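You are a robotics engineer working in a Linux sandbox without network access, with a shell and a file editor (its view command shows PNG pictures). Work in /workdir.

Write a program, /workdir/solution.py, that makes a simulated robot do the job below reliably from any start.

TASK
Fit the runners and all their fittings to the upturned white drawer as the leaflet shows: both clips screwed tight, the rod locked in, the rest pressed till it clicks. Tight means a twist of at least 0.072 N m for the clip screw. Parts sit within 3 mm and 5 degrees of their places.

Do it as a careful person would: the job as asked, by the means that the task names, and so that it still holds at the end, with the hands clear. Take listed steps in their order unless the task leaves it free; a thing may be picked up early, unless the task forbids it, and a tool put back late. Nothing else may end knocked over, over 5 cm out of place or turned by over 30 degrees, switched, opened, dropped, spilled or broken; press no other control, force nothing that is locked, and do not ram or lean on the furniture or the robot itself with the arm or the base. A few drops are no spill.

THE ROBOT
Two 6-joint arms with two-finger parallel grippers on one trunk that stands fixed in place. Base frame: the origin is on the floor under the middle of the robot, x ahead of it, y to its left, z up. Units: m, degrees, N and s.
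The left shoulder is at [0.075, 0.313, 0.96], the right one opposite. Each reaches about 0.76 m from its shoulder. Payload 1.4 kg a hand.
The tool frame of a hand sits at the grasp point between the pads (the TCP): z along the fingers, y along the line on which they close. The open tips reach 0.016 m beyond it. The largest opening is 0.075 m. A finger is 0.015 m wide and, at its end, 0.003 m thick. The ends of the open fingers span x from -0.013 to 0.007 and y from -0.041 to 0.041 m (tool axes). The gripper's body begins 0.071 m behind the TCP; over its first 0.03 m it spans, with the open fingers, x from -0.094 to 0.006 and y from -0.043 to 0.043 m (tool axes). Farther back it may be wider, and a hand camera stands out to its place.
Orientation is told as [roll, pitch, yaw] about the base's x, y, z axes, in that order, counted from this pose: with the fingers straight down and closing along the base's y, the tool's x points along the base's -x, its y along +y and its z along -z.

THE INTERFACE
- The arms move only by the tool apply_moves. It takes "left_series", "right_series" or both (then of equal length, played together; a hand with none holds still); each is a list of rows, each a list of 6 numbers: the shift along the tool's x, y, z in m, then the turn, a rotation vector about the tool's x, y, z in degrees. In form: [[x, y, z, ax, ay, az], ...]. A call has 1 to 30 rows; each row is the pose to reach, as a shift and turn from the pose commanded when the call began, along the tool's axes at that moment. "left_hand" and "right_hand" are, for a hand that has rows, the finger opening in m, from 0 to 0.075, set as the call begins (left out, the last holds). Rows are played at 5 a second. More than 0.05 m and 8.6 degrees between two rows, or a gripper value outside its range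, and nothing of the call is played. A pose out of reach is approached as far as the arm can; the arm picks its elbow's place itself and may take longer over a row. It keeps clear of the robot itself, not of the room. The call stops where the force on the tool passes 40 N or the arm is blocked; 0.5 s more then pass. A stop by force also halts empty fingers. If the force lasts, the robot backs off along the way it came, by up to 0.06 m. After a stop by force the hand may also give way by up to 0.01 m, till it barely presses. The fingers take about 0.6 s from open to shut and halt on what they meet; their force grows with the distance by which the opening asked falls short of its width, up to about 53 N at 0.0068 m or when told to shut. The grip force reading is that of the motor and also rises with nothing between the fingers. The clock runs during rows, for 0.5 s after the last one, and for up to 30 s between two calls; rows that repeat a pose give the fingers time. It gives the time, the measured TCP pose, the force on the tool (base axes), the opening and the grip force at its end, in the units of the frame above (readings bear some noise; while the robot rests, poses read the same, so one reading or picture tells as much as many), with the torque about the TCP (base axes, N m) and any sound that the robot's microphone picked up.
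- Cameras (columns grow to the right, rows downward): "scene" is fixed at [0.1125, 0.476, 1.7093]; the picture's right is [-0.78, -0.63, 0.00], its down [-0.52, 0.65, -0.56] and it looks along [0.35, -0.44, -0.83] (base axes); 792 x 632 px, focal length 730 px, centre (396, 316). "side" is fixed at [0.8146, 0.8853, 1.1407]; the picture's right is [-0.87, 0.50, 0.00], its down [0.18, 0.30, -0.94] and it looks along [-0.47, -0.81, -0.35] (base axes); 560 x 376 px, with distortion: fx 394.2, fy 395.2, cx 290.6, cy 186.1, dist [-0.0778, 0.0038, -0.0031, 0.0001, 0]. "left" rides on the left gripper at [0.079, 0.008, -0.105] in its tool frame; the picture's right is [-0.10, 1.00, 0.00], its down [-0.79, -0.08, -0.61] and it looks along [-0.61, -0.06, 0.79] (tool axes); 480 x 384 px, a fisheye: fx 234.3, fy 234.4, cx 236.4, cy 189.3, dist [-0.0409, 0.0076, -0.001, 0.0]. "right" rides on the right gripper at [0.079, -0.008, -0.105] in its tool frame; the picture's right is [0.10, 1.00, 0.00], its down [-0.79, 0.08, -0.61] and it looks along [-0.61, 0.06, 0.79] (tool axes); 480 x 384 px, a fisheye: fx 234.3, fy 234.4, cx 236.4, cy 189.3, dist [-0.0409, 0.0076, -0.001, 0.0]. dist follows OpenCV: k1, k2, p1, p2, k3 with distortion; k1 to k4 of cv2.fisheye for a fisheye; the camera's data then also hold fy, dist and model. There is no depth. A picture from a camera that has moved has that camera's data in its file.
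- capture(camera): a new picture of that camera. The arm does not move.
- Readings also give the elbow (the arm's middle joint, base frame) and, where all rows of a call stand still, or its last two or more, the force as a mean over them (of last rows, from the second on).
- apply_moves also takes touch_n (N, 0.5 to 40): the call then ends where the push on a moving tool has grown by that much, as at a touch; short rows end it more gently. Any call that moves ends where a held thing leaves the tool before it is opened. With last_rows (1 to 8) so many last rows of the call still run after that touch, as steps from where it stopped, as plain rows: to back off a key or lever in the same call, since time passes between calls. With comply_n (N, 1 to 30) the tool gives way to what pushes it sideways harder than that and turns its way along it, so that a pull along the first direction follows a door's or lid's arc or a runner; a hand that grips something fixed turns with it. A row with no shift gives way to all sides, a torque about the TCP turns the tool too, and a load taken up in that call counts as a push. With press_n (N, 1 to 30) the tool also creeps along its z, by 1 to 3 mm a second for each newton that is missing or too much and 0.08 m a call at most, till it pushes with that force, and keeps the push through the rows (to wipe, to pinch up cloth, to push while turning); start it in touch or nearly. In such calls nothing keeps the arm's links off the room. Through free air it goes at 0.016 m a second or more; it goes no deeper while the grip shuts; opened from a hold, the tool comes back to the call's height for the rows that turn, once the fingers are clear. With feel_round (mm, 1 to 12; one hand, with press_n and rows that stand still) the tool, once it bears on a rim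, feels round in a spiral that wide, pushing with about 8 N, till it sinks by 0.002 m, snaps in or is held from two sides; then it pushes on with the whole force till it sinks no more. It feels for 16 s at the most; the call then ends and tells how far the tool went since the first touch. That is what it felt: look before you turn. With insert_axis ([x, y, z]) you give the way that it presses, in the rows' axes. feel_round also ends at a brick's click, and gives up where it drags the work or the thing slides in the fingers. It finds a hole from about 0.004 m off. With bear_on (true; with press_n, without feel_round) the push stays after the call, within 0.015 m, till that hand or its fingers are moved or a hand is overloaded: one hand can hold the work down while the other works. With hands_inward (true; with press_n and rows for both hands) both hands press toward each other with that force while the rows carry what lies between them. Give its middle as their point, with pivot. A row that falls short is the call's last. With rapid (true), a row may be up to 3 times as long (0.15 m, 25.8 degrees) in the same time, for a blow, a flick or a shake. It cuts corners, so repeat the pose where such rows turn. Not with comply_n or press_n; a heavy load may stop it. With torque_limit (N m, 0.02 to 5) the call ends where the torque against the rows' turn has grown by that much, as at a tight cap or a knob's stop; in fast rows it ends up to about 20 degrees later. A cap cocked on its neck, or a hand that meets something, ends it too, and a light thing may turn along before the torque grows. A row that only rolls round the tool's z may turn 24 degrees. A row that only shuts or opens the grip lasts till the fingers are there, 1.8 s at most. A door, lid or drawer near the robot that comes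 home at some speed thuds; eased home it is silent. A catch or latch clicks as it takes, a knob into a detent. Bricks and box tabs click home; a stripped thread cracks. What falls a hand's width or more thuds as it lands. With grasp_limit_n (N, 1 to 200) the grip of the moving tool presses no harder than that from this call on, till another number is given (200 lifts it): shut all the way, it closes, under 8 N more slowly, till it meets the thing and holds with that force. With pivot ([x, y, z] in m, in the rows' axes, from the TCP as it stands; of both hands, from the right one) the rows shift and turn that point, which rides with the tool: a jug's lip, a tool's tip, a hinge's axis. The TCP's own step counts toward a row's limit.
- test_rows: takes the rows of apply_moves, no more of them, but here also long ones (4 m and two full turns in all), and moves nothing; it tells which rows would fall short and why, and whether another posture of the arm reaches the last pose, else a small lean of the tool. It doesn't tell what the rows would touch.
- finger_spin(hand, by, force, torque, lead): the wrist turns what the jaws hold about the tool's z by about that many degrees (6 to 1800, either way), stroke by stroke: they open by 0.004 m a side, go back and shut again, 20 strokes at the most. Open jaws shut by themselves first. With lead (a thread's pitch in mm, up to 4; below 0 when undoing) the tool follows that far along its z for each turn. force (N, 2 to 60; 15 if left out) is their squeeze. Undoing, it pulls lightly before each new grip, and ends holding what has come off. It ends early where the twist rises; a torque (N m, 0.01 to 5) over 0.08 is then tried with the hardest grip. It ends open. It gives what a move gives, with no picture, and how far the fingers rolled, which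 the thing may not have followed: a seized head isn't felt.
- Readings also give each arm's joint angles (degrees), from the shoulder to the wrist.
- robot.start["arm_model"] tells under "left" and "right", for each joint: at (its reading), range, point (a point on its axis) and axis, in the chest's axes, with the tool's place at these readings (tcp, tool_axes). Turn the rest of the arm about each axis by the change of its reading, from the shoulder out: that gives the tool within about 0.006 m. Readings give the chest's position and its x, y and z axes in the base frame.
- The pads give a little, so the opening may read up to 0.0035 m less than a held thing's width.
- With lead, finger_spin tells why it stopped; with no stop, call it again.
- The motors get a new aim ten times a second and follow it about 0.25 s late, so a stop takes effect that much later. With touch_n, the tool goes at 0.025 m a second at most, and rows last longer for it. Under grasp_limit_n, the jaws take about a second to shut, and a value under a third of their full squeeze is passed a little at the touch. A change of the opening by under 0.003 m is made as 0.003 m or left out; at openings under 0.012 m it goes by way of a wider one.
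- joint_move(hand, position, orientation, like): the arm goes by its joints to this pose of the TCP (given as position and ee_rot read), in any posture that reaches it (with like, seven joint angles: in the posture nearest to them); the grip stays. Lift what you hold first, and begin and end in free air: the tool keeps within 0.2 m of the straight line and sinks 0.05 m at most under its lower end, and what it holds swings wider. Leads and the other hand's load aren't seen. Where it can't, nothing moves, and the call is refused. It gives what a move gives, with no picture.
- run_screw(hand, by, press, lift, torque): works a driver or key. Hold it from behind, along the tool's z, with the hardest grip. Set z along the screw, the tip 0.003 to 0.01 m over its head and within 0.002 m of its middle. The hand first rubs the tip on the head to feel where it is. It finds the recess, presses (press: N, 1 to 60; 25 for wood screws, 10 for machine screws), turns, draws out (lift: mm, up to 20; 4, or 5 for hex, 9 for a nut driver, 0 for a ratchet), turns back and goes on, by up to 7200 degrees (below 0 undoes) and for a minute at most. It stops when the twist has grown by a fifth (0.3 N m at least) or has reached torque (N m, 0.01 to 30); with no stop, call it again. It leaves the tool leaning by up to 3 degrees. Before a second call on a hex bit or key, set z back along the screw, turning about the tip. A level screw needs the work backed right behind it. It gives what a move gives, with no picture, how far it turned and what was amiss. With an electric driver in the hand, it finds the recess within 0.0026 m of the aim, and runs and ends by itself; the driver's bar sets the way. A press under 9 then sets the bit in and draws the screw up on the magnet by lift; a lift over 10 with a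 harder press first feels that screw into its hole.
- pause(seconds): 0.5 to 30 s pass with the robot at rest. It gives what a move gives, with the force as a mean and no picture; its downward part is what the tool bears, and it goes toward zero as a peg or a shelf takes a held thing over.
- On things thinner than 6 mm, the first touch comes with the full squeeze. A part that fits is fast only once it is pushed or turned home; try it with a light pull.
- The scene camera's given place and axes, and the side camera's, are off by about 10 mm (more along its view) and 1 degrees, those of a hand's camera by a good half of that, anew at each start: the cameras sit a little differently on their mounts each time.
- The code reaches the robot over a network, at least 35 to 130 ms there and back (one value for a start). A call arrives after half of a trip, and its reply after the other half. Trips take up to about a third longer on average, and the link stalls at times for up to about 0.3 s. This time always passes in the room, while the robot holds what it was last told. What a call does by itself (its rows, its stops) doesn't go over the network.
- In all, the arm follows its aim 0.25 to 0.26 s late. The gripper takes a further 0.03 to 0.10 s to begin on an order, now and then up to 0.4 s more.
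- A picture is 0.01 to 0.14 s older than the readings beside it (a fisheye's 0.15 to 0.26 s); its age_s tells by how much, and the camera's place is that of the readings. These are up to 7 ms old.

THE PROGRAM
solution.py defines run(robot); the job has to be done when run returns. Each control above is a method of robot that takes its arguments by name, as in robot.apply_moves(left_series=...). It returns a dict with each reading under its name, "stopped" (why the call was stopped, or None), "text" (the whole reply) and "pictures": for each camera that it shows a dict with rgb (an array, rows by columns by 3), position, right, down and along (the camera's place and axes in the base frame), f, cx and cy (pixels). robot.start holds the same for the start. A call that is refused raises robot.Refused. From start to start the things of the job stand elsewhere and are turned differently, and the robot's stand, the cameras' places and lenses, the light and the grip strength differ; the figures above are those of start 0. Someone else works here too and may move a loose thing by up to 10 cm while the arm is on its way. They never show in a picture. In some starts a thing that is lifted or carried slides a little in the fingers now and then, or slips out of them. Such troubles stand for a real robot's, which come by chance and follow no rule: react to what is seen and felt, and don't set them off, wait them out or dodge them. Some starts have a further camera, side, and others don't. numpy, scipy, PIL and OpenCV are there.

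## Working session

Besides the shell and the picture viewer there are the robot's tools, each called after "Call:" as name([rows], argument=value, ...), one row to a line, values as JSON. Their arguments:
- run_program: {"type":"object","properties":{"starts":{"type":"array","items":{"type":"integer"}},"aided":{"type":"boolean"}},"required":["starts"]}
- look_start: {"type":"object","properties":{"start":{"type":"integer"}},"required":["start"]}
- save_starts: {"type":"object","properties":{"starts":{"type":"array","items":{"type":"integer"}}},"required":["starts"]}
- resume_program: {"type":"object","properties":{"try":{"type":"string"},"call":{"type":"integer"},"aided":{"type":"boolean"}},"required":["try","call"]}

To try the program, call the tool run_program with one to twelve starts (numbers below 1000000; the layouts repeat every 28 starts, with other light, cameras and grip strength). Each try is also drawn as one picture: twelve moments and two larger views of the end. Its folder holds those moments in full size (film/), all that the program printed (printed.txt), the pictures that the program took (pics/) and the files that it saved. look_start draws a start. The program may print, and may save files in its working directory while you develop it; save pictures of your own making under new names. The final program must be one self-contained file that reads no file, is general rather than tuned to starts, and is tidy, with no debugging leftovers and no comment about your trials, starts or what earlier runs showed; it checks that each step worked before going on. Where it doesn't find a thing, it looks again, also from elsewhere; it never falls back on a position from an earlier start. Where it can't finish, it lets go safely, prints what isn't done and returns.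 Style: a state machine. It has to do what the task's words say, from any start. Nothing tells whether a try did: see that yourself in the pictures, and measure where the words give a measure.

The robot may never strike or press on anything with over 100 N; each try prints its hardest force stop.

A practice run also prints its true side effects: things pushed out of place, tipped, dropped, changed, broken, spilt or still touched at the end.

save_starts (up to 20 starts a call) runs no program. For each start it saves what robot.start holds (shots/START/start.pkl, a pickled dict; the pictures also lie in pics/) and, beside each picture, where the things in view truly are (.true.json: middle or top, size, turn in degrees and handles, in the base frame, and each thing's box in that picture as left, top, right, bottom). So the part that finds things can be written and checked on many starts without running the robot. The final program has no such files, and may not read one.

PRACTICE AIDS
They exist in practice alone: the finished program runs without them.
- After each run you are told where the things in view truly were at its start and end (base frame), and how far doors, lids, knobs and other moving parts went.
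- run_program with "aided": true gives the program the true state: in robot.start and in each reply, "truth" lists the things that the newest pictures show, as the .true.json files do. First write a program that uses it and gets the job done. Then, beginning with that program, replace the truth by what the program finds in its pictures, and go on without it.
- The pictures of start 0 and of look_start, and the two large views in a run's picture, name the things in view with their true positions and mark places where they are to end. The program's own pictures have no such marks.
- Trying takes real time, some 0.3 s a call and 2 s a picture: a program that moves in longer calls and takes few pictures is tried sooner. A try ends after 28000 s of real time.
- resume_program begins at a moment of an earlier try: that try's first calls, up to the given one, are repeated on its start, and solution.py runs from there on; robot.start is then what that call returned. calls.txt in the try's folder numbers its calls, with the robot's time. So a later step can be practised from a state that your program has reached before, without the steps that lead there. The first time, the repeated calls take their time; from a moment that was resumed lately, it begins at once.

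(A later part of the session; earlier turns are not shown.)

```bash
cd /workdir && cat src/j_job.py
```

```text
# ---------------------------------------------------------------- the job

STEPS = (('clip',), ('screw',), ('lever', 'wheel'), ('runner',), ('damper', 'buffer'), ('bearing',), ('rod',), ('lock',))
LOOKOUTS = ((0.32, 0.44, 1.04), (0.26, 0.3, 1.0), (0.4, 0.36, 1.02))
SURVEY = ((-0.15, 0.38), (0.06, 0.44), (0.19, 0.33), (0.195, 0.13), (-0.185, 0.19))
WIDER_SURVEY = ((-0.06, 0.06), (0.06, 0.08), (-0.02, 0.2), (-0.08, 0.52), (0.13, 0.52), (0.24, 0.22), (0.22, 0.0), (-0.17, 0.03))
ENTRIES = {'clip': vec(5, 0, 0) * MM, 'runner': vec(4, -4, 0) * MM}
PUSHES = {'clip': (10,), 'runner': (16, 22, 26, 30, 34), 'rod': (6,), 'screw': ()}
MOST_TRIES, MOST_DABS, MOST_HOOKS, MOST_DRAGS, MOST_TROUBLES = 24, 14, 8, 12, 40
OTHER = {'left': 'right', 'right': 'left'}
TIGHT, ROLL_SPRING, ROUND_HEAD, OFF_HEAD = 0.072, 7.5, 0.0175, 0.013


class Trouble(Exception):
    """A move didn't go as planned."""


def must(done):
    if not done:
        raise Trouble


def raised(T, height, way=EZ):
    return shifted(T, height * way)


class Holes:
    """Where the holes may truly be, from where they are thought to be; they are less sure along the line of sight."""

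    PLACES = np.array([[x, y, 0] for x in range(-20, 21) for y in range(-20, 21)]) * 0.25 * MM

    def __init__(self, along, spread):
        miss = np.hypot(self.PLACES @ along / 0.001, self.PLACES @ np.cross(EZ, along) / 0.00065) / spread
        self.belief = np.exp(-0.5 * miss ** 2) + 0.12 * np.exp(-0.5 * (miss / 2.2) ** 2)

    def rule_out(self, place):
        self.belief *= 1 - 0.85 * np.exp(-0.5 * ((self.PLACES - place)[:, :2] ** 2).sum(1) / 0.0006 ** 2)

    def likeliest(self):
        return self.PLACES[cv2.GaussianBlur(self.belief.reshape(41, 41), (0, 0), 2.5).argmax()]


class Job:
    """The state machine. Each state is a method that returns the next one, or None when there is no more to do."""

    def __init__(self, robot):
        self.robot, self.scene = robot, Scene()
        self.arms = {hand: Arm(robot, hand) for hand in SIGN}
        self.arm = self.arms['left']
        self.order = [p for i, kinds in enumerate(STEPS) for hand in ('left', 'right', 'right', 'left')[2 * (i % 2):][:2]
                      for kind in kinds for p in self.scene.parts if (p.kind.name, p.hand) == (kind, hand)]
        self.unsurveyed = ['right', 'left']
        self.part = self.grip = self.held = self.target = self.shift = self.stroke = self.after = None
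        self.troubles, self.drags, self.dragged, self.parking, self.restoring = 0, 0, 0.0, None, False
        self.width, self.seen, self.rounds, self.sure, self.pressed_before = 0.0, 0.0, 0, False, False
        for hand, arm in self.arms.items():
            arm.find_mount(robot.start['pictures'][hand])

    # ------------------------------------------------------------ moving and looking

    def space(self, without=None):
        return Space(self.scene, without)

    def load(self):
        return None if self.held is None else self.part.body(self.held)

    def use(self, hand):
        if self.arm.hand != hand:
            self.go(self.arm.rest, WIDEST)
            self.arm = self.arms[hand]

    def go(self, goal, opening=None, space=None):
        arm, load = self.arm, self.load()
        if opening is not None and opening > arm.opening and room_of(arm.hand, arm.q[None], opening)[0] < 0:
            self.go(goal, None, space)
            must(arm.hold(3, opening))
            return
        arm.opening = arm.opening if opening is None else max(opening, arm.opening)
        points = None if load is None else apply(load.T, load.shape.points[::3])
        stops, fault = route(arm, space or self.space(), goal, points)
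        note('go', len(stops), fault)
        if not arm.glide(stops, opening):
            arm.shunned.append(goal)
            raise Trouble
        if arm.adrift:
            must(arm.anchor(arm.calibration.true(goal)))

    def way_up(self, T):
        return ways_up(self.arm, *stack([T]), self.held is None)[0]

    def hover(self, T, opening=None, lowest=0.012):
        """Goes to a free place above the tool pose T; gives the heights that lead down from there."""
        arm, load, way, space = self.arm, self.load(), self.way_up(T), self.space()
        heights = lowest + np.arange(6) * 0.007
        p = T[:3, 3] + np.outer(heights, way)
        R = np.repeat(T[None, :3, :3], len(p), 0)
        width = arm.width if opening is None else opening
        q, room = arm.calibration.joints_many(R, p, width)
        levels = space.clearance(arm.hand, R, p, q, width, TRAVEL + 1)
        if load is not None:
            levels = np.minimum(levels, space.levels(apply(load.T, load.shape.points[::3]) @ R[0].T + p[:, None], 0, TRAVEL + 1))
        height = heights[np.argmax(levels - 0.01 * np.arange(len(p)) + 9 * np.minimum(room - 0.3, 0))]
        self.go(arm.joints_for(raised(T, height, way)), opening, space)
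        return np.r_[height, np.linspace(height, 0, 2 + int(height / 0.007))[:-1]]

    def look(self):
        part = self.part if self.part is not None and self.part.state != 'slot' else None
        expected = self.arm.pose()
        view = look(self.arm, self.scene, part, self.load())
        note_view(self, view, expected)
        return view

    def look_at(self, point, distance, others=()):
        q = viewpoint(self.arm, self.space(), point, distance, [v.T[:3, 3] for v in others])
        if q is None:
            return []
        self.go(q, WIDEST)
        return [self.look()]

    def rise(self, height, opening=None):
        """Draws the hand straight up, shaking it so that it doesn't drag."""
        arm, T, height = self.arm, self.arm.pose(), max(height, 0.028 * self.arm.adrift)
        poses = [raised(T, h, self.way_up(T)) for h in np.r_[0.002, 0.005, np.linspace(0.009, height, 1 + int(height / 0.009))]]
        poses = [P for P, room in zip(poses, arm.calibration.joints_many(*stack(poses), arm.width)[1]) if room > -1] or poses[:1]
        arm.play(arm.through(poses) + [arm.aim(arm.joints_for(poses[-1]))], opening)
        if arm.adrift:
            must(arm.anchor(poses[-1]))

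    def reach(self, T, by=(), close=0.0012, **options):
        """Settles at T again and again until the fingertips are that close to it; gives the distance that is left."""
        arm = self.arm
        must(arm.settle(T, by, **options))
        first = arm.miss(T)
        arm.adapt(T, 0.15 * (norm(first) < 0.005))
        bias = arm.bias
        try:
            for turn_number in range(7):
                miss, slack = arm.miss(T), close * (1 + 0.1 * turn_number)
                if max(abs(miss[2]), norm(miss[:2])) < slack or turn_number > 2 and miss[2] > 0.006:
                    break
                arm.adapt(T, 0.25)
                must(arm.settle(T) if abs(miss[2]) > slack else arm.trim(T))
        finally:
            arm.bias = bias
        note('reach', turn_number, first * 1e3, arm.miss(T) * 1e3, np.degrees(arm.bias) * 10)
        return norm(arm.miss(T))

    def refit(self, view, T, prior):
        """The score and the pose with which the part in hand or at rest fits a view near the pose T."""
        part, scene = self.part, self.scene
        body = part.body(T)
        fit = Fit([view], [body], scene.landmarks(part) + scene.surroundings(part), body.centre(), prior, None, (5, 3.5, 2.5, 1.5), 300)
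        return fit.score * (fit.count > 8), fit.M @ T

    def shows(self, view, T):
        """The share of the part that shows its colour where it would at the pose T; about a half if the view can't tell."""
        body = self.part.body(T)
        drawn, shown = Patch(view, self.scene, self.part, body.centre(), body.shape.radius).cover(body)
        note('cover', drawn, shown)
        return 0.55 if drawn < 40 else shown / drawn

    def lose(self, place):
        self.part.state, self.part.hint, self.held, self.arm.burden = 'lost', place, None, 0.0
        return self.choose

    # ------------------------------------------------------------ finding the parts

    def park(self):
        """Takes both hands out to the sides, so that neither is in the other's way."""
        self.after = self.park
        for self.arm in sorted(self.arms.values(), key=lambda arm: -arm.side * arm.read[1, 3]):
            must(self.arm.glide([self.arm.rest], WIDEST))
        self.after = self.seek_board
        return self.seek_board

    def seek_board(self):
        """Finds the board in the first pictures, or else in new ones with the hands elsewhere."""
        first = self.robot.start['pictures']
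        board = find_board(first, self.scene)
        for place in LOOKOUTS:
            if board is None:
                for hand, self.arm in self.arms.items():
                    must(self.arm.glide([solve(hand, pose(turn(EY, -25) @ DOWN, place * vec(1, SIGN[hand], 1)))]))
                board = find_board({name: self.robot.capture(camera=name)['pictures'][name] for name in first}, self.scene)
        if board is None:
            print('The board with the drawer was not found.')
            return None
        note('board', board[:3, 3] * 1e3)
        for hand, arm in self.arms.items():
            arm.calibration = Calibration(hand, board)
        self.after = None
        return self.choose

    def survey(self):
        """Looks over one side of the board for parts that have left their slots."""
        hand, self.part = self.unsurveyed[0], None
        parts = [p for p in self.scene.parts if p.hand == hand]
        self.use(hand)
        must(self.arm.glide([solve(hand, pose(DOWN, (0.28, 0.41 * SIGN[hand], 0.97)))]))
        views = [self.look()] + self.tour(SURVEY)
        find_leaflet(views, self.scene, hand)
        for part in parts:
            drawn, shown = self.in_slot(part, views)
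            part.state = 'lost' if shown < 0.25 * drawn else 'slot'
        note('missing', [p.name for p in self.scene.parts if p.state == 'lost'], vec(*self.scene.feet[hand]) * 1e3)
        self.unsurveyed.remove(hand)
        self.identify(views, parts)
        return self.choose

    def in_slot(self, part, views):
        """In how many pixels the part should show if it were in its slot, and in how many it does."""
        body = part.body(part.slot)
        return sum((Patch(v, self.scene, part, body.centre(), part.shape.radius).cover(body) for v in views), vec(0, 0))

    def tour(self, places):
        points = [vec(x, y * self.arm.side, 0) for x, y in places]
        space = self.space()
        return [v for point in points for v in self.look_at(point + (space.height(point) + 0.008) * EZ, 0.23)]

    def identify(self, views, parts):
        """Takes a closer look at whatever the views show that could be one of these parts, while any is lost."""
        spots = [(spot, k) for k, view in enumerate(views) for spot in spots_in(view, self.scene)]
        backing = [len({j for other, j in spots if other.family == spot.family and norm(other.place - spot.place) < 0.018})
                   for spot, _ in spots]
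        spots = list(zip([spot for spot, _ in spots], backing))
        for _ in range(3 + 2 * sum(p.state == 'lost' for p in parts)):
            ranked = [(spot.unlike(p) - 2.0 * min(n, 3), spot) for spot, n in spots for p in parts if p.state == 'lost']
            unlike, spot = min(ranked, key=lambda r: r[0], default=(math.inf, None))
            if unlike > 5:
                return
            found = self.inspect(spot.place, [p for p in parts if p.state == 'lost' and spot.unlike(p) < 14])
            note('spot', spot.place * 1e3, round(unlike, 1), found and found.name)
            points = spot.place[None] if found is None else apply(found.T, found.shape.points)
            spots = [(s, n) for s, n in spots if s.family != spot.family or np.linalg.norm(points - s.place, axis=1).min() > 0.012]

    def inspect(self, place, parts, views=()):
        """Looks at a place from several sides until it is clear which of the parts lies there, and how; gives that part."""
        views, best = list(views), None
        for count in range(2, 5):
            while len(views) < count:
                more = self.look_at(place, 0.21 if any(p.long for p in parts) else 0.15, views)
                if not more:
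                    break
                views += more
            if not views:
                return None
            space = self.space()
            sightings = sorted((Sighting(p, views, self.scene, space, place) for p in parts), key=lambda s: -s.score)
            if best is not None and sightings[0].score < best.score - 0.12:
                continue
            best = sightings[0]
            lead = min([best.lead] + [best.score - s.score for s in sightings[1:]])
            note('sighting', [(s.part.name, round(s.score, 2)) for s in sightings], round(lead, 2), best.T is not None and told_off(self, best.part, best.T))
            if best.score < 0.25 or best.score < 0.4 and count > 2 or best.score > 0.6 and lead > 0.05 or len(views) < count:
                break
            place = best.part.body(best.T).centre()
        if best.score < 0.45:
            return None
        best.part.T, best.part.state, best.part.hint = best.T, 'loose', None
        return best.part

    def find(self):
        """Looks for a lost part: where it was last, then all over its side, then on the other side.
        One that was let go in its seat and lies nowhere near is first felt for there."""
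        part, hint = self.part, self.part.hint
        part.tries, part.hint = part.tries + 1, None
        if hint is not None:
            self.use('left' if hint[1] + 0.1 * self.arm.side > 0 else 'right')
            views = []
            for distance in (0.2, 0.25):
                if part.state == 'lost':
                    views += self.look_at(hint, distance, views)
                    self.search(views, [part])
            if part.state == 'lost':
                self.inspect(hint, [part])
        if part.presumed is not None and (part.state == 'lost' or part.apart(part.T, part.presumed) < 0.005):
            part.T, part.state, part.presumed = part.presumed, 'set', None
        for hand, places in ((part.hand, SURVEY), (part.hand, WIDER_SURVEY), (OTHER[part.hand], SURVEY + WIDER_SURVEY)):
            if part.state == 'lost':
                self.use(hand)
                self.search(self.tour(places), [p for p in self.scene.parts if p.hand == part.hand])
        part.tries += 3 * (part.state == 'lost')
        return self.choose

    def search(self, views, parts):
        for part in parts:
            if part.state == 'lost' and not part.touched:
                drawn, shown = self.in_slot(part, views)
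                if drawn > 50 and shown > 0.55 * drawn:
                    part.T, part.state = part.slot, 'slot'
        self.identify(views, parts)

    # ------------------------------------------------------------ taking and carrying

    def choose(self):
        """Picks what to do next. A part that has just been lost is looked for first."""
< truncated lines 299-560 >
...            part.state, part.hint, part.failed = 'lost', part.body().centre(), []
        self.scene.follow(M)
        for each in self.arms.values():
            each.calibration.follow(M, 0.01)
        guessed = arm.calibration.base
        self.tour(((0.0, 0.33), (0.0, 0.17), (0.08, 0.25)))
        M = guessed @ inv(arm.calibration.base)
        M = pose(turn(EZ, math.degrees(math.atan2(M[1, 0], M[0, 0]))), M[:3, 3] * vec(1, 1, 0))
        self.scene.follow(M)
        self.arms[OTHER[arm.hand]].calibration.follow(M, 0.0)
        note_board(self, M)
        return self.choose

    def draw(self):
        """Draws a part nearer along the table, with the shut fingertips."""
        part, middle, poses = self.part, self.part.body().centre(), self.stroke
        self.use('left' if middle[1] > 0 else 'right')
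        part.hooked += 1
        note('hook', len(poses), att(poses[0]), (apply(poses[0], TIP * EZ) - middle) * 1e3)
        arm, start = self.arm, poses[0]
        heights = self.hover(start, 0.0, 0.02)
        self.look()
        self.reach(raised(start, heights[0], self.way_up(start)), close=0.002)
        self.lose(middle + 0.7 * (poses[-1] - start)[:3, 3])
        part.failed = []
        must(arm.play(arm.through([raised(start, h, self.way_up(start)) for h in heights] + poses[:1] + poses + poses[-2:-4:-1])))
        note('hooked', arm.miss(poses[-3]) * 1e3, told(self, part, part.hint))
        self.rise(0.035)
        return self.choose

    def restore(self):
        """Slides the board back to where it stood."""
        self.drags, self.restoring = self.drags * self.restoring, True
        for hand in sorted(SIGN, key=lambda hand: -abs(self.scene.displaced(hand))):
            away = self.scene.displaced(hand)
            state = self.sliding(hand, np.clip(-away, -0.07, 0.07)) if abs(away) > 0.02 else None
            if state is not None:
                return state
        return self.finish

    # ------------------------------------------------------------ fitting

    def at(self, height, aside=0.0):
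        """The tool's pose for the held part this high over its seat."""
        return shifted(self.target, height * EZ + aside) @ inv(self.held)

    def offset(self):
        """Where the held part's pegs are, from where they are to be."""
        return apply(self.arm.pose() @ self.held, self.part.pegs) - apply(self.target, self.part.pegs)

    def push(self, steps, aside=0.0, rest=1):
        """Pushes the held part straight down, shaking; each step is a height and a force."""
        arm, point = self.arm, apply(self.target, self.part.pegs) + aside
        path = [arm.pushing(self.at(height, aside), -force * EZ, point) for height, force in steps]
        return arm.play(arm.shaken(path, 1.15 * (-1.0) ** np.arange(len(path))) + path[-1:] * rest)

    def insert(self):
        """Dabs the pegs where their holes most likely are, until they sink in."""
        part, arm, depth = self.part, self.arm, self.part.kind.depth
        entry = ENTRIES.get(part.kind.name, 0 * EZ) * vec(1, part.side, 1)
        heights = self.hover(self.at(depth + 0.003, entry), lowest=0.006)
        self.holding()
        view = self.look()
        if not self.see_held(view) and self.rounds:
            self.sure = False
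            return self.carry
        if len(heights) > 4:
            must(arm.settle(self.at(depth + 0.008, entry), [self.at(depth + 0.003 + h, entry) for h in heights[:-1]]))
            view, heights = self.look(), heights[-1:]
            self.see_held(view)
        holes = Holes(unit((apply(self.target, part.pegs) - view.T[:3, 3]) * vec(1, 1, 0) + 1e-6), 1 + 0.6 * self.rounds)
        drift, point = np.zeros(3), apply(self.target, part.pegs)
        for dab in range(MOST_DABS):
            aside = holes.likeliest() - drift
            swing = nudge(np.r_[0, 0, 0, 0, 0, (0, 1, 0, -1)[dab % 4] * (dab > 5) * 0.0007 / part.shape.radius], point)
            way = [self.at(depth + 0.003 + h, aside + entry * min(h / 0.005, 1)) for h in heights]
            must(arm.land(swing @ self.at(depth, aside), point + aside, 2.5, way))
            if self.offset()[2] < depth - 0.0011 and norm(self.offset()[:2]) < 0.004:
                must(self.push([(self.offset()[2] - h * MM, f) for h, f in ((0.5, 3), (1, 4), (1.5, 4))], self.offset() * vec(1, 1, 0)))
            self.holding()
            offset = self.offset()
            note('dab', aside * 1e3, off(arm.pose() @ self.held, self.target), told(self, part, self.target[:3, 3]))
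            if offset[2] < depth - 0.0026 and norm(offset[:2]) < 0.004:
                return self.press
            touching = abs(offset[2] - depth) < 0.0026
            if touching:
                heights, drift = (), drift + 0.35 * (np.clip(offset - aside, -0.004, 0.004) * vec(1, 1, 0) - drift)
                holes.rule_out(offset)
            if not touching or norm(offset[:2] - aside[:2]) > 0.005:
                arm.adrift |= norm(offset - aside - depth * EZ) > 0.005
                heights, drift, touching = (0.009, 0.009, 0.006, 0.003), drift * (not arm.adrift), False
                self.rise(0.012)
            if dab % 4 == 1 or not touching:
                self.see_landed(touching)
        return self.withdraw

    def withdraw(self):
        """Lifts the held part off its seat for a new attempt; after two, the part is laid down and taken anew."""
        self.rise(0.02)
        self.rounds += 1
        self.sure, self.pressed_before = self.rounds < 2, False
        return self.carry

    def see_landed(self, touching):
        """Looks at the held part; the height at which it touches tells how far it is from the camera."""
        view = self.look()
        self.see_held(view)
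        if touching:
            ray = unit(apply(view.tool, GRIP_POINT) - view.T[:3, 3])
            slide = np.clip(self.part.kind.depth - self.offset()[2], -0.002, 0.002) * ray * ray[2] / (ray[2] ** 2 + 0.15)
            self.held = inv(view.tool) @ shifted(view.tool @ self.held, 0.6 * slide)

    def press(self):
        """Pushes the part home in the grip until it clicks; it is let go only if it sits in its holes."""
        part, arm, name, force = self.part, self.arm, self.part.kind.name, 3.0
        if name in ('screw', 'rod'):
            must(self.push([(h, 2) for h in np.linspace(self.offset()[2], part.kind.stands, 6)] + [(part.kind.stands, 3)] * 2))
        for goal in PUSHES.get(name, (17, 22, 27, 31)):
            if self.clicked():
                break
            height = np.clip(self.offset()[2], 0, part.kind.depth)
            done = self.push(zip(np.linspace(height, 0.5 * MM, 5), np.linspace(force, goal, 5)), rest=2)
            force = goal if done else 0.0
            note('push', goal, off(arm.pose() @ self.held, self.target), arm.force, arm.heard, told(self, part, self.target[:3, 3]))
            if not done:
                break
        if force > 3:
            self.push([(max(self.offset()[2], 0), f) for f in np.linspace(force, 4 if name == 'runner' else 1.5, 5)[1:]])
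        self.holding()
        if not self.clicked():
            self.see_held(self.look())
            if norm(self.offset() - part.kind.stands * EZ) > 0.0045 or self.pressed_before and not self.is_fast():
                return self.withdraw
        return self.let_go

    def let_go(self):
        self.after = self.check
        self.release()
        return self.check

    def is_fast(self):
        """Tries the held part with a light pull; one that stays counts as having clicked."""
        height = self.offset()[2]
        self.push([(height + 0.002, -force) for force in (1, 3, 4.5, 4.5)])
        fast = self.offset()[2] < height + 0.0035
        note('fast', fast, self.offset() * 1e3, self.arm.heard)
        if fast:
            self.push([(height, 0)] * 2)
            self.arm.heard.append('click')
        return fast

    def clicked(self):
        sounds = [s for s in self.arm.heard if s in ('snap', 'click', 'pop')]
        return bool(sounds) and sounds[-1] != 'pop'

    def check(self):
        """Looks whether the part that was let go sits in its place."""
        part, name, self.after = self.part, self.part.kind.name, None
        expected = raised(self.target, part.kind.stands)
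        view = self.look()
        score, T = self.refit(view, expected, stiffness((0.0007, 0.0007, 0.0012), min(1.5, 0.06 / part.shape.radius)))
        note('check', round(score, 2), off(T, expected), self.arm.heard, told(self, part, self.target[:3, 3]))
        if self.clicked():
            part.T, part.state = self.target, 'home'
        elif score < 0.25 and not part.glints or part.apart(T, expected) > 0.0035 + 0.012 * part.shape.radius:
            part.presumed = expected
            return self.lose(part.body(expected).centre())
        elif name in ('clip', 'rod'):
            part.T, part.state = self.target, 'home'
        else:
            part.T, part.state = raised(expected, MM * (name != 'screw')), 'set'
        return self.choose

    def strokes(self, space):
        """Tool poses at the screw's head, from the start to the end of the longest turn that the hand can make."""
        arm, best = self.arm, []
        for lean in (12, 6, 18, 0):
            R = np.array([turn(EZ, yaw) @ turn(EY, -lean) @ DOWN for yaw in range(220, -221, -10)])
            p = self.part.seat[:3, 3] + 0.0012 * EZ + math.sin(math.radians(lean)) * 0.003 * EZ - R @ vec(0.002 + lean / 12e3, 0, TIP)
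            q, room = arm.calibration.joints_many(R, p, ROUND_HEAD)
            first, on, last = (space.clearance(arm.hand, R, p + MM * EZ, q, width, 3) for width in (ROUND_HEAD, 0.009, OFF_HEAD))
            runs = [range(a, b + 1) for a in np.flatnonzero(first > 2) for b in np.flatnonzero(last > 2) if 0 < b - a < 21]
            runs = [run for run in runs if room[run].min() > 3 and on[run].min() > 1]
            run = max(runs, key=lambda run: len(run) + 0.1 * min(room[run].min(), 15), default=())
            if len(run) > len(best) + 1:
                best = [pose(R[i], p[i]) for i in run]
        return best

    def tighten(self):
        """Turns the screw in by its head, stroke by stroke, until it resists with well over the twist asked."""
        self.use(self.part.hand)
        part, arm = self.part, self.arm
        part.tries += 1
        poses = self.strokes(self.space(part))
        note('strokes', len(poses), poses and between(poses[0][:3, 2], -EZ))
        must(len(poses) > 3)
        misses, back = 0, []
        for _ in range(520 // len(poses)):
            squeeze = 200 if part.turned > 2400 else 42
            gripped = free = self.grip_head(poses[0], squeeze, back)
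            if gripped:
                path = arm.led([arm.joints_for(T) for T in poses[::-2][::-1]])
                free = arm.play(path + path[-1:], rapid=True, torque_limit=0.1 if part.turned > 1900 else 0.17)
                part.turned += (10 * len(poses) - 15) * free
            note('stroke', part.turned, free, arm.width, arm.squeeze, arm.miss(poses[-1]) * 1e3, told(self, part, part.seat[:3, 3]))
            misses = 0 if gripped else misses + 1
            if free and part.turned < 2600:
                over = [arm.joints_for(raised(T, 0.016)) for T in poses[::-2] + poses[:1]]
                must(arm.play([solve(arm.hand, arm.command)] * 2 + arm.led(over[:1]) * 2, OFF_HEAD))
                back = arm.led(over)
                continue
            self.leave_head()
            if misses > 2:
                part.presumed = part.T
                return self.lose(part.seat[:3, 3])
            if gripped and self.twist(poses[len(poses) // 3], squeeze) > 1.25 * TIGHT:
                part.T, part.state = part.seat, 'home'
                return self.choose
            part.turned, back = part.turned + 60, []
        return self.choose

    def grip_head(self, T, squeeze, back=()):
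        """Comes down on the screw's head and grips it; back is the rows that lead there from the last stroke."""
        arm = self.arm
        if not back:
            self.go(arm.joints_for(raised(T, 0.02)), ROUND_HEAD)
            self.look()
        if self.reach(T, [raised(T, h) for h in (0.014, 0.009, 0.005)], 0.0018, opening=ROUND_HEAD, first=back, rapid=True) > 0.0035:
            arm.adrift = True
            return False
        must(arm.hold(3, 0.0, grasp_limit_n=squeeze))
        return 0.006 < arm.width < 0.0105

    def leave_head(self):
        must(self.arm.hold(2, self.arm.opening or self.arm.width + 0.005))
        self.rise(0.02)

    def twist(self, T, squeeze):
        """The twist with which the screw resists, told by the torque and by how much farther the wrist trails in the grip."""
        arm, head = self.arm, self.part.seat[:3, 3]

        def trail(start, degrees):
            poses = [nudge(np.r_[0, 0, 0, 0, 0, -math.radians(degrees + a)], head) @ start for a in (2, 4, 6, 6)]
            must(arm.play([arm.aim(arm.joints_for(P)) for P in poses]))
            return ROLL_SPRING * (solve(arm.hand, arm.command)[5] - arm.q[5]), arm.reply[arm.hand + '_moment'][2]

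        self.go(arm.joints_for(raised(T, 0.02)))
        empty = [trail(raised(T, 0.02), a) for a in (0, 6)]
        gripping = [trail(T, a) for a in (0, 6, 12)] if self.grip_head(T, squeeze) else empty
        note('twist', np.array(empty).T * 100, np.array(gripping).T * 100, told(self, self.part, head))
        self.leave_head()
        return np.mean(gripping) - np.mean(empty)

    # ------------------------------------------------------------ ending

    def recover(self):
        """Gets clear after a move was stopped, and goes on with the part if it is still in the hand."""
        part, arm = self.part, self.arm
        place = apply(arm.pose(), GRIP_POINT)
        arm.back_off()
        if part is not None:
            part.tries += 1
        if self.held is not None and arm.width > 0.003:
            if self.clicked():
                return self.let_go
            self.rise(0.025)
            return self.carry
        if self.held is not None:
            self.lose(place * vec(1, 1, 0) + (self.space().height(place) + 0.006) * EZ)
        elif self.grip is not None and part is self.grip.plan.part:
            part.failed.append(self.grip.tool)
        if arm.width > 0.003:
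            arm.hold(2, min(arm.width + 0.008, WIDEST))
        self.rise(0.03)
        return self.after or self.choose

    def finish(self):
        """Takes the hand away."""
        self.go(self.arm.rest, WIDEST)


def run(robot):
    job = Job(robot)
    state = job.park
    while state is not None and job.troubles < MOST_TROUBLES + 10:
        try:
            state = state()
        except Exception as error:
            print(f'{state.__name__} was broken off: {error!r}')
            state, job.troubles = job.recover, job.troubles + 1
    left = [part.name for part in job.order if part.state != 'home']
    print('Not fitted: ' + ', '.join(left) if left else 'All parts are fitted.')
```

```bash
cd /workdir && sed -n 297,562p src/j_job.py
```

```text
    def choose(self):
        """Picks what to do next. A part that has just been lost is looked for first."""
        part, self.parking = next((p for p in self.order if p.state != 'home'), None), None
        if part is None or self.hopeless(part):
            return self.restore
        if self.unsurveyed:
            return self.survey
        self.part = next((p for p in self.order if p.state == 'lost' and p.hint is not None), part)
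        note_part(self)
        if self.part.state == 'lost':
            return self.find
        return self.tighten if part.state == 'set' and part.kind.name == 'screw' else self.take

    def hopeless(self, part):
        return part.tries > MOST_TRIES or self.troubles > MOST_TROUBLES

    def best_take(self, part):
        """The best way to take the part, with the hand on its side or, if that does badly, with the other."""
        space = self.space(part)
        plan = Plan(self.arms[part.hand], part, space)
        take = plan.take(part.failed)
        if part.state == 'loose' and (take is None or take.strain > 3.5):
            take = cheapest([take, Plan(self.arms[OTHER[part.hand]], part, space, plan).take(part.failed)])
        return take

    def take(self):
        part = self.part
        self.grip = self.best_take(part)
        note_take(self, self.grip)
        awkward = part.state == 'loose' and (self.grip is None or self.grip.strain + len(part.failed) > 4.2)
        if self.parking == 'if it can be':
            part.spared += 1 if self.grip else 2
            return self.grasp if self.grip else self.choose
        remedy = (self.make_room() or self.remedy()) if awkward else None
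        part.tries += remedy is None
        return remedy or (self.grasp if self.grip else self.lose(part.body().centre()))

    def confirm(self, view):
        """The part's pose from a close view, or None if it isn't where it was; a pose that was found twice is trusted."""
        part = self.part
        if part.state == 'loose':
            prior = stiffness((0.0015, 0.0015, 0.0012), (1.5, 1.5, 4))
        else:
            prior = stiffness((0.01, 0.0004, 0.0004), 0.3) if part.kind.name == 'rod' else stiffness(0.0004, 0.7)
        score, T = self.refit(view, part.T, prior)
        shown = self.shows(view, T)
        note('hover', round(score, 2), round(shown, 2), off(T, part.T), told_off(self, part, T))
        if (score > 0.25 and shown > 0.4 or shown > 0.7) and part.apart(T, part.T) < 0.006:
            return T
        if (part.state != 'loose' or part.glints) and shown > 0.4 or part.doubted is not None and part.apart(part.doubted, part.T) < 0.004:
            return part.T
        part.doubted = part.T
        return None

    def grasp(self):
        part, take = self.part, self.grip
        self.use(take.plan.arm.hand)
        arm, top = self.arm, apply(part.T, part.hull)[:, 2].max() - apply(take.tool, TIP * EZ)[2]
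        heights = self.hover(take.tool, take.opening, min(max(top, 0.006), 0.022) + 0.007)
        T = self.confirm(self.look())
        if T is None:
            return self.lose(part.body().centre())
        M, part.T, part.doubted = T @ inv(part.T), T, None
        tool = M @ take.tool
        reached = self.reach(tool, [raised(tool, h, self.way_up(tool)) for h in heights]) < 0.003
        if reached:
            must(arm.hold(4, 0.0, grasp_limit_n=200))
            note('shut', arm.width, take.width, arm.squeeze)
        if not reached or arm.width < 0.003:
            part.failed.append(take.tool)
            arm.adrift |= not reached
            must(arm.hold(3, take.opening))
            self.rise(heights[0])
            return self.choose if part.state != 'loose' and not reached else self.lose(part.body().centre())
        fitting = -0.0042 < arm.width - take.width < 0.001
        fixed, self.pressed_before = part.state != 'loose' and fitting, part.state == 'set' and part.kind.name not in ('clip', 'rod')
        part.state, part.touched, part.presumed = 'held', True, None
        self.held, self.width = take.held, max(arm.width + MM, take.width * fitting)
        view = self.look()
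        self.held, self.seen = self.squared(inv(view.tool) @ M @ take.lying, take.held), 0.0 if fixed else 1.0
        self.sure = (self.see_held(view, 1.0 + take.rough, True) or fixed or fitting and bool(part.failed)) and not take.rough
        part.failed += [] if self.sure or take.rough else [take.tool]
        arm.burden, arm.burden_at, arm.heard, self.rounds = part.kind.weight, apply(self.held, part.balance), [], 0
        if self.pressed_before:
            self.target = part.nearest(part.seat, view.tool @ self.held)
            return self.press
        self.rise(0.024 if part.kind.name in ('screw', 'rod') else 0.016)
        return self.carry

    @staticmethod
    def squared(held, planned):
        """The part's pose in the hand once the pads have turned and pushed it to lie flat between them."""
        axis, middle = planned[1, :3], apply(inv(planned), GRIP_POINT)
        swing = np.cross(held[:3, :3] @ axis, EY)
        held = nudge(np.r_[0, 0, 0, unit(swing) * math.asin(min(norm(swing), 1))], apply(held, middle)) @ held
        return shifted(held, -apply(held, middle)[1] * EY)

    def see_held(self, view, doubt=1.0, resting=False):
        """Corrects the part's pose in the hand from a view; tells whether the view showed it convincingly."""
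        part, tool = self.part, view.tool
        fixed, R, pivot = self.scene.landmarks(part) + self.scene.surroundings(part), tool[:3, :3], apply(tool, GRIP_POINT)
        body = part.body(tool @ self.held)
        prior = stiffness(vec(0.7 * doubt, 0.25, 0.7 * doubt) * MM, (0.6, 1.5 * doubt, 0.6), R)
        ray = unit(pivot - view.T[:3, 3])
        prior[:3, :3] += np.outer(EZ, EZ) / (0.35 * doubt * MM) ** 2 if resting else np.outer(ray, ray) / (0.12 * MM) ** 2
        best = Fit([view], [body], fixed, pivot, prior, None, (4, 2.5, 1.5), 300)
        first = best.score
        if best.score < min(0.75 * self.seen, 0.5) and (self.rounds or not part.glints):
            prior = stiffness((0.003, 0.0003, 0.003), (0.8, 20, 0.8), R)
            for swing in (0, -15, 15, -35, 35):
                turned_by = nudge(np.r_[0, 0, 0, R[:, 1] * math.radians(swing)], pivot)
                for start in best_swings(view, [body.moved(turned_by)], fixed, 12, keep=1 + (swing == 0)):
                    shift = (apply(start, pivot) - pivot) @ R * vec(1, 0, 1) @ R.T
                    fit = Fit([view], [body], fixed, pivot, prior, shifted(turned_by, shift), (5, 3.5, 2.5, 1.5), 300)
                    if fit.score > max(best.score, first + 0.12, 0.42) and fit.count > 15:
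                        best = fit
        note('held', round(first, 2), round(best.score, 2), best.count, off(inv(tool) @ best.M @ body.T, self.held), told_off(self, part, best.M @ body.T))
        if best.score > 0.25 and best.count > 8:
            self.held = inv(tool) @ best.M @ body.T
        self.seen = max(best.score, 0.35)
        return best.score > 0.33 and best.count > 8 or part.glints

    def holding(self):
        must(self.arm.width > 0.003)

    def carry(self):
        self.holding()
        home = self.sure and not self.parking and not self.hopeless(self.part)
        self.target, home = self.grip.plan.leave(self.held, self.width, home)
        note_leave(self, (self.target, home))
        return self.insert if home else self.lay

    def lay(self):
        """Lays the held part down, to take it anew."""
        part, arm, space = self.part, self.arm, self.space()
        tool = self.target @ inv(self.held)
        heights = self.hover(tool)
        self.holding()
        self.see_held(self.look())
        corners = apply(tool @ self.held, part.hull)
        tips = skin_at(tool[None, :3, :3], tool[None, :3, 3], self.width + 0.007)[0]
        points = np.vstack([corners, tips])
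        clear = points[:, 2] - space.height(points)
        tool = raised(tool, -clear.min())
        must(arm.land(tool, points[clear.argmin()], 0.5, [raised(tool, h) for h in heights]))
        self.release()
        place = part.body().centre()
        note('laid', place * 1e3, told(self, part, place))
        return self.choose if self.inspect(place, [part]) else self.lose(place)

    def release(self):
        part, arm, T, space = self.part, self.arm, self.arm.pose(), self.space()
        gaps = np.minimum(self.width + 2 * vec(6, 3.5, 1.7) * MM, WIDEST)
        levels = space.clearance(arm.hand, *stack([raised(T, MM)] * 3), np.tile(arm.q, (3, 1)), gaps, 2)
        part.T, part.state, self.held, arm.burden = T @ self.held, 'loose', None, 0.0
        must(arm.hold(2, gaps[np.argmax(levels + vec(0, 0.1, 0.2) * (levels == 0))]))
        self.rise(0.028)

    # ------------------------------------------------------------ bringing a part into reach

    def remedy(self):
        """The state that makes a part before or behind the board easier to take, or None."""
        part, corners = self.part, apply(self.part.T, self.part.hull)
        x, y, _ = part.body().centre()
        hand, behind, beside = 'left' if y > 0 else 'right', corners[:, 0].min() - 0.175, np.abs(corners[:, 1]).min() > 0.435
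        if corners[:, 2].min() > 0.012 or abs(x) < 0.172:
            return None
        if x < 0:
            return None if beside else self.pushing(hand)
        state = self.pulling(hand) if behind < 0.045 and not beside else None
        if state is None and part.hooked < MOST_HOOKS and (beside or behind > 0.022):
            length = 0.06 if beside else np.clip(behind - 0.018, 0.02, 0.06)
            self.stroke = hook(self.arms[hand], part, self.space(part), self.space(), length)
            state = self.draw if self.stroke else None
        if state is None and not beside and (self.grip is None or self.grip.strain + len(part.failed) > 6):
            return self.pulling(hand) or (self.pulling(OTHER[hand]) if abs(y) < 0.2 else None)
        return state

    def make_room(self):
        """The state that lays aside a loose part which keeps the hand from this one, or None."""
        middle = self.part.body().centre()
        for other in self.order if self.grip is None or self.grip.strain > 6 else ():
            close = other is not self.part and norm(other.body().centre() - middle) < 0.09 + other.shape.radius
            if close and other.state == 'loose' and not other.touched and other.spared < 2:
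                self.part, self.parking = other, 'if it can be'
                note_part(self)
                return self.take
        return None

    def pushing(self, hand):
        room = min(foot_at(self.scene.feet, 0.43 * SIGN[hand]) - 0.197, 0.075 if self.grip is None else 0.045) - self.scene.displaced(hand)
        return self.sliding(hand, np.clip(room, 0, 0.03))

    def pulling(self, hand):
        return self.sliding(hand, -np.clip(0.13 + self.scene.displaced(hand), 0, 0.055))

    def sliding(self, hand, distance):
        """The state that slides this hand's end of the board away by the distance, or by as much as it can; or None."""
        space = self.space()
        for share in (1, 0.7, 0.45):
            if abs(share * distance) > 0.012 and self.drags < MOST_DRAGS and handle(self.arms[hand], space, share * distance) is not None:
                self.shift = hand, share * distance
                return self.clear
        return None

    def clear(self):
        """Before the board is slid, finds every part and lays aside those that it could push off the table or out of reach."""
        hand, distance = self.shift
        for self.part in [p for p in self.order if p.state in ('lost', 'loose') and not self.hopeless(p)]:
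            if self.part.state == 'lost':
                note_part(self)
                return self.find
            middle, corners = self.part.body().centre(), apply(self.part.T, self.part.hull)
            moved = apply(slide(hand, distance), middle)
            if distance < 0:
                swept = apply(inv(self.scene.table.T), moved)[0] < -0.15
            else:
                swept = 0 < corners[:, 0].min() < 0.175 + 1.3 * (moved - middle)[0] - 0.006 and self.part.spared < 2
            if swept and corners[:, 2].min() < 0.012 and np.abs(corners[:, 1]).min() < 0.45:
                note_part(self)
                self.parking = 'by all means' if distance < 0 else 'if it can be'
                return self.take
        return self.drag

    def drag(self):
        """Slides one end of the board along the table; the hand bears some of its weight meanwhile."""
        hand, distance = self.shift
        self.use(hand)
        arm, way = self.arm, np.sign(distance) * self.scene.table.T[:3, 0]
        self.part, self.grip, self.drags = None, None, self.drags + 1
        tool, width = handle(arm, self.space(), distance), HANDLES[hand][2]
        must(tool is not None)
        note('drag', hand, distance, att(tool), tool[:3, 3] * 1e3)
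        heights = self.hover(tool, width + 0.012, 0.02)
        self.look()
        self.reach(tool, [raised(tool, h) for h in heights], 0.0018)
        must(arm.hold(4, 0.0, grasp_limit_n=200) and abs(arm.width - width) < 0.005)
        start, pull, self.dragged, self.after = arm.pose(), 5.0, 0.0, self.relocate

        def bearing(force):
            T = slide(hand, min(self.dragged / distance, 1) * distance) @ start
            return arm.pushing(T, force, apply(T, GRIP_POINT))

        for _ in range(45):
            free = arm.play([bearing(DRAG_LIFT * EZ + pull * way)] * 2)
            gain = (apply(arm.pose(), GRIP_POINT) - apply(start, GRIP_POINT))[0] - self.dragged
            self.dragged, pull = self.dragged + gain, pull + (gain * way[0] < 0.003)
            note('pull', pull, self.dragged * 1e3, arm.force, arm.width)
            arrived = self.dragged > max(distance - 0.009, 0.009) if distance > 0 else self.dragged < distance + 0.002
            if arrived or not free or pull > 20 or gain * way[0] < -0.005 or arm.width < width - 0.006:
                break
        if free:
            distance = self.dragged or distance
            arm.play([bearing(share * (DRAG_LIFT * EZ + 0.6 * pull * way)) for share in (0.8, 0.5, 0.2, 0, 0)])
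        must(arm.hold(3, width + 0.012))
        self.rise(0.035)
        return self.relocate

    def relocate(self):
        """Finds where the board has got to. What lay loose by it may have moved, and is looked for anew."""
        arm, M, self.after = self.arm, slide(self.arm.hand, self.dragged), None
        for part in self.scene.parts:
            if part.state == 'loose' and apply(part.T, part.hull)[:, 2].min() < 0.011:
                part.state, part.hint, part.failed = 'lost', part.body().centre(), []
        self.scene.follow(M)
        for each in self.arms.values():
```

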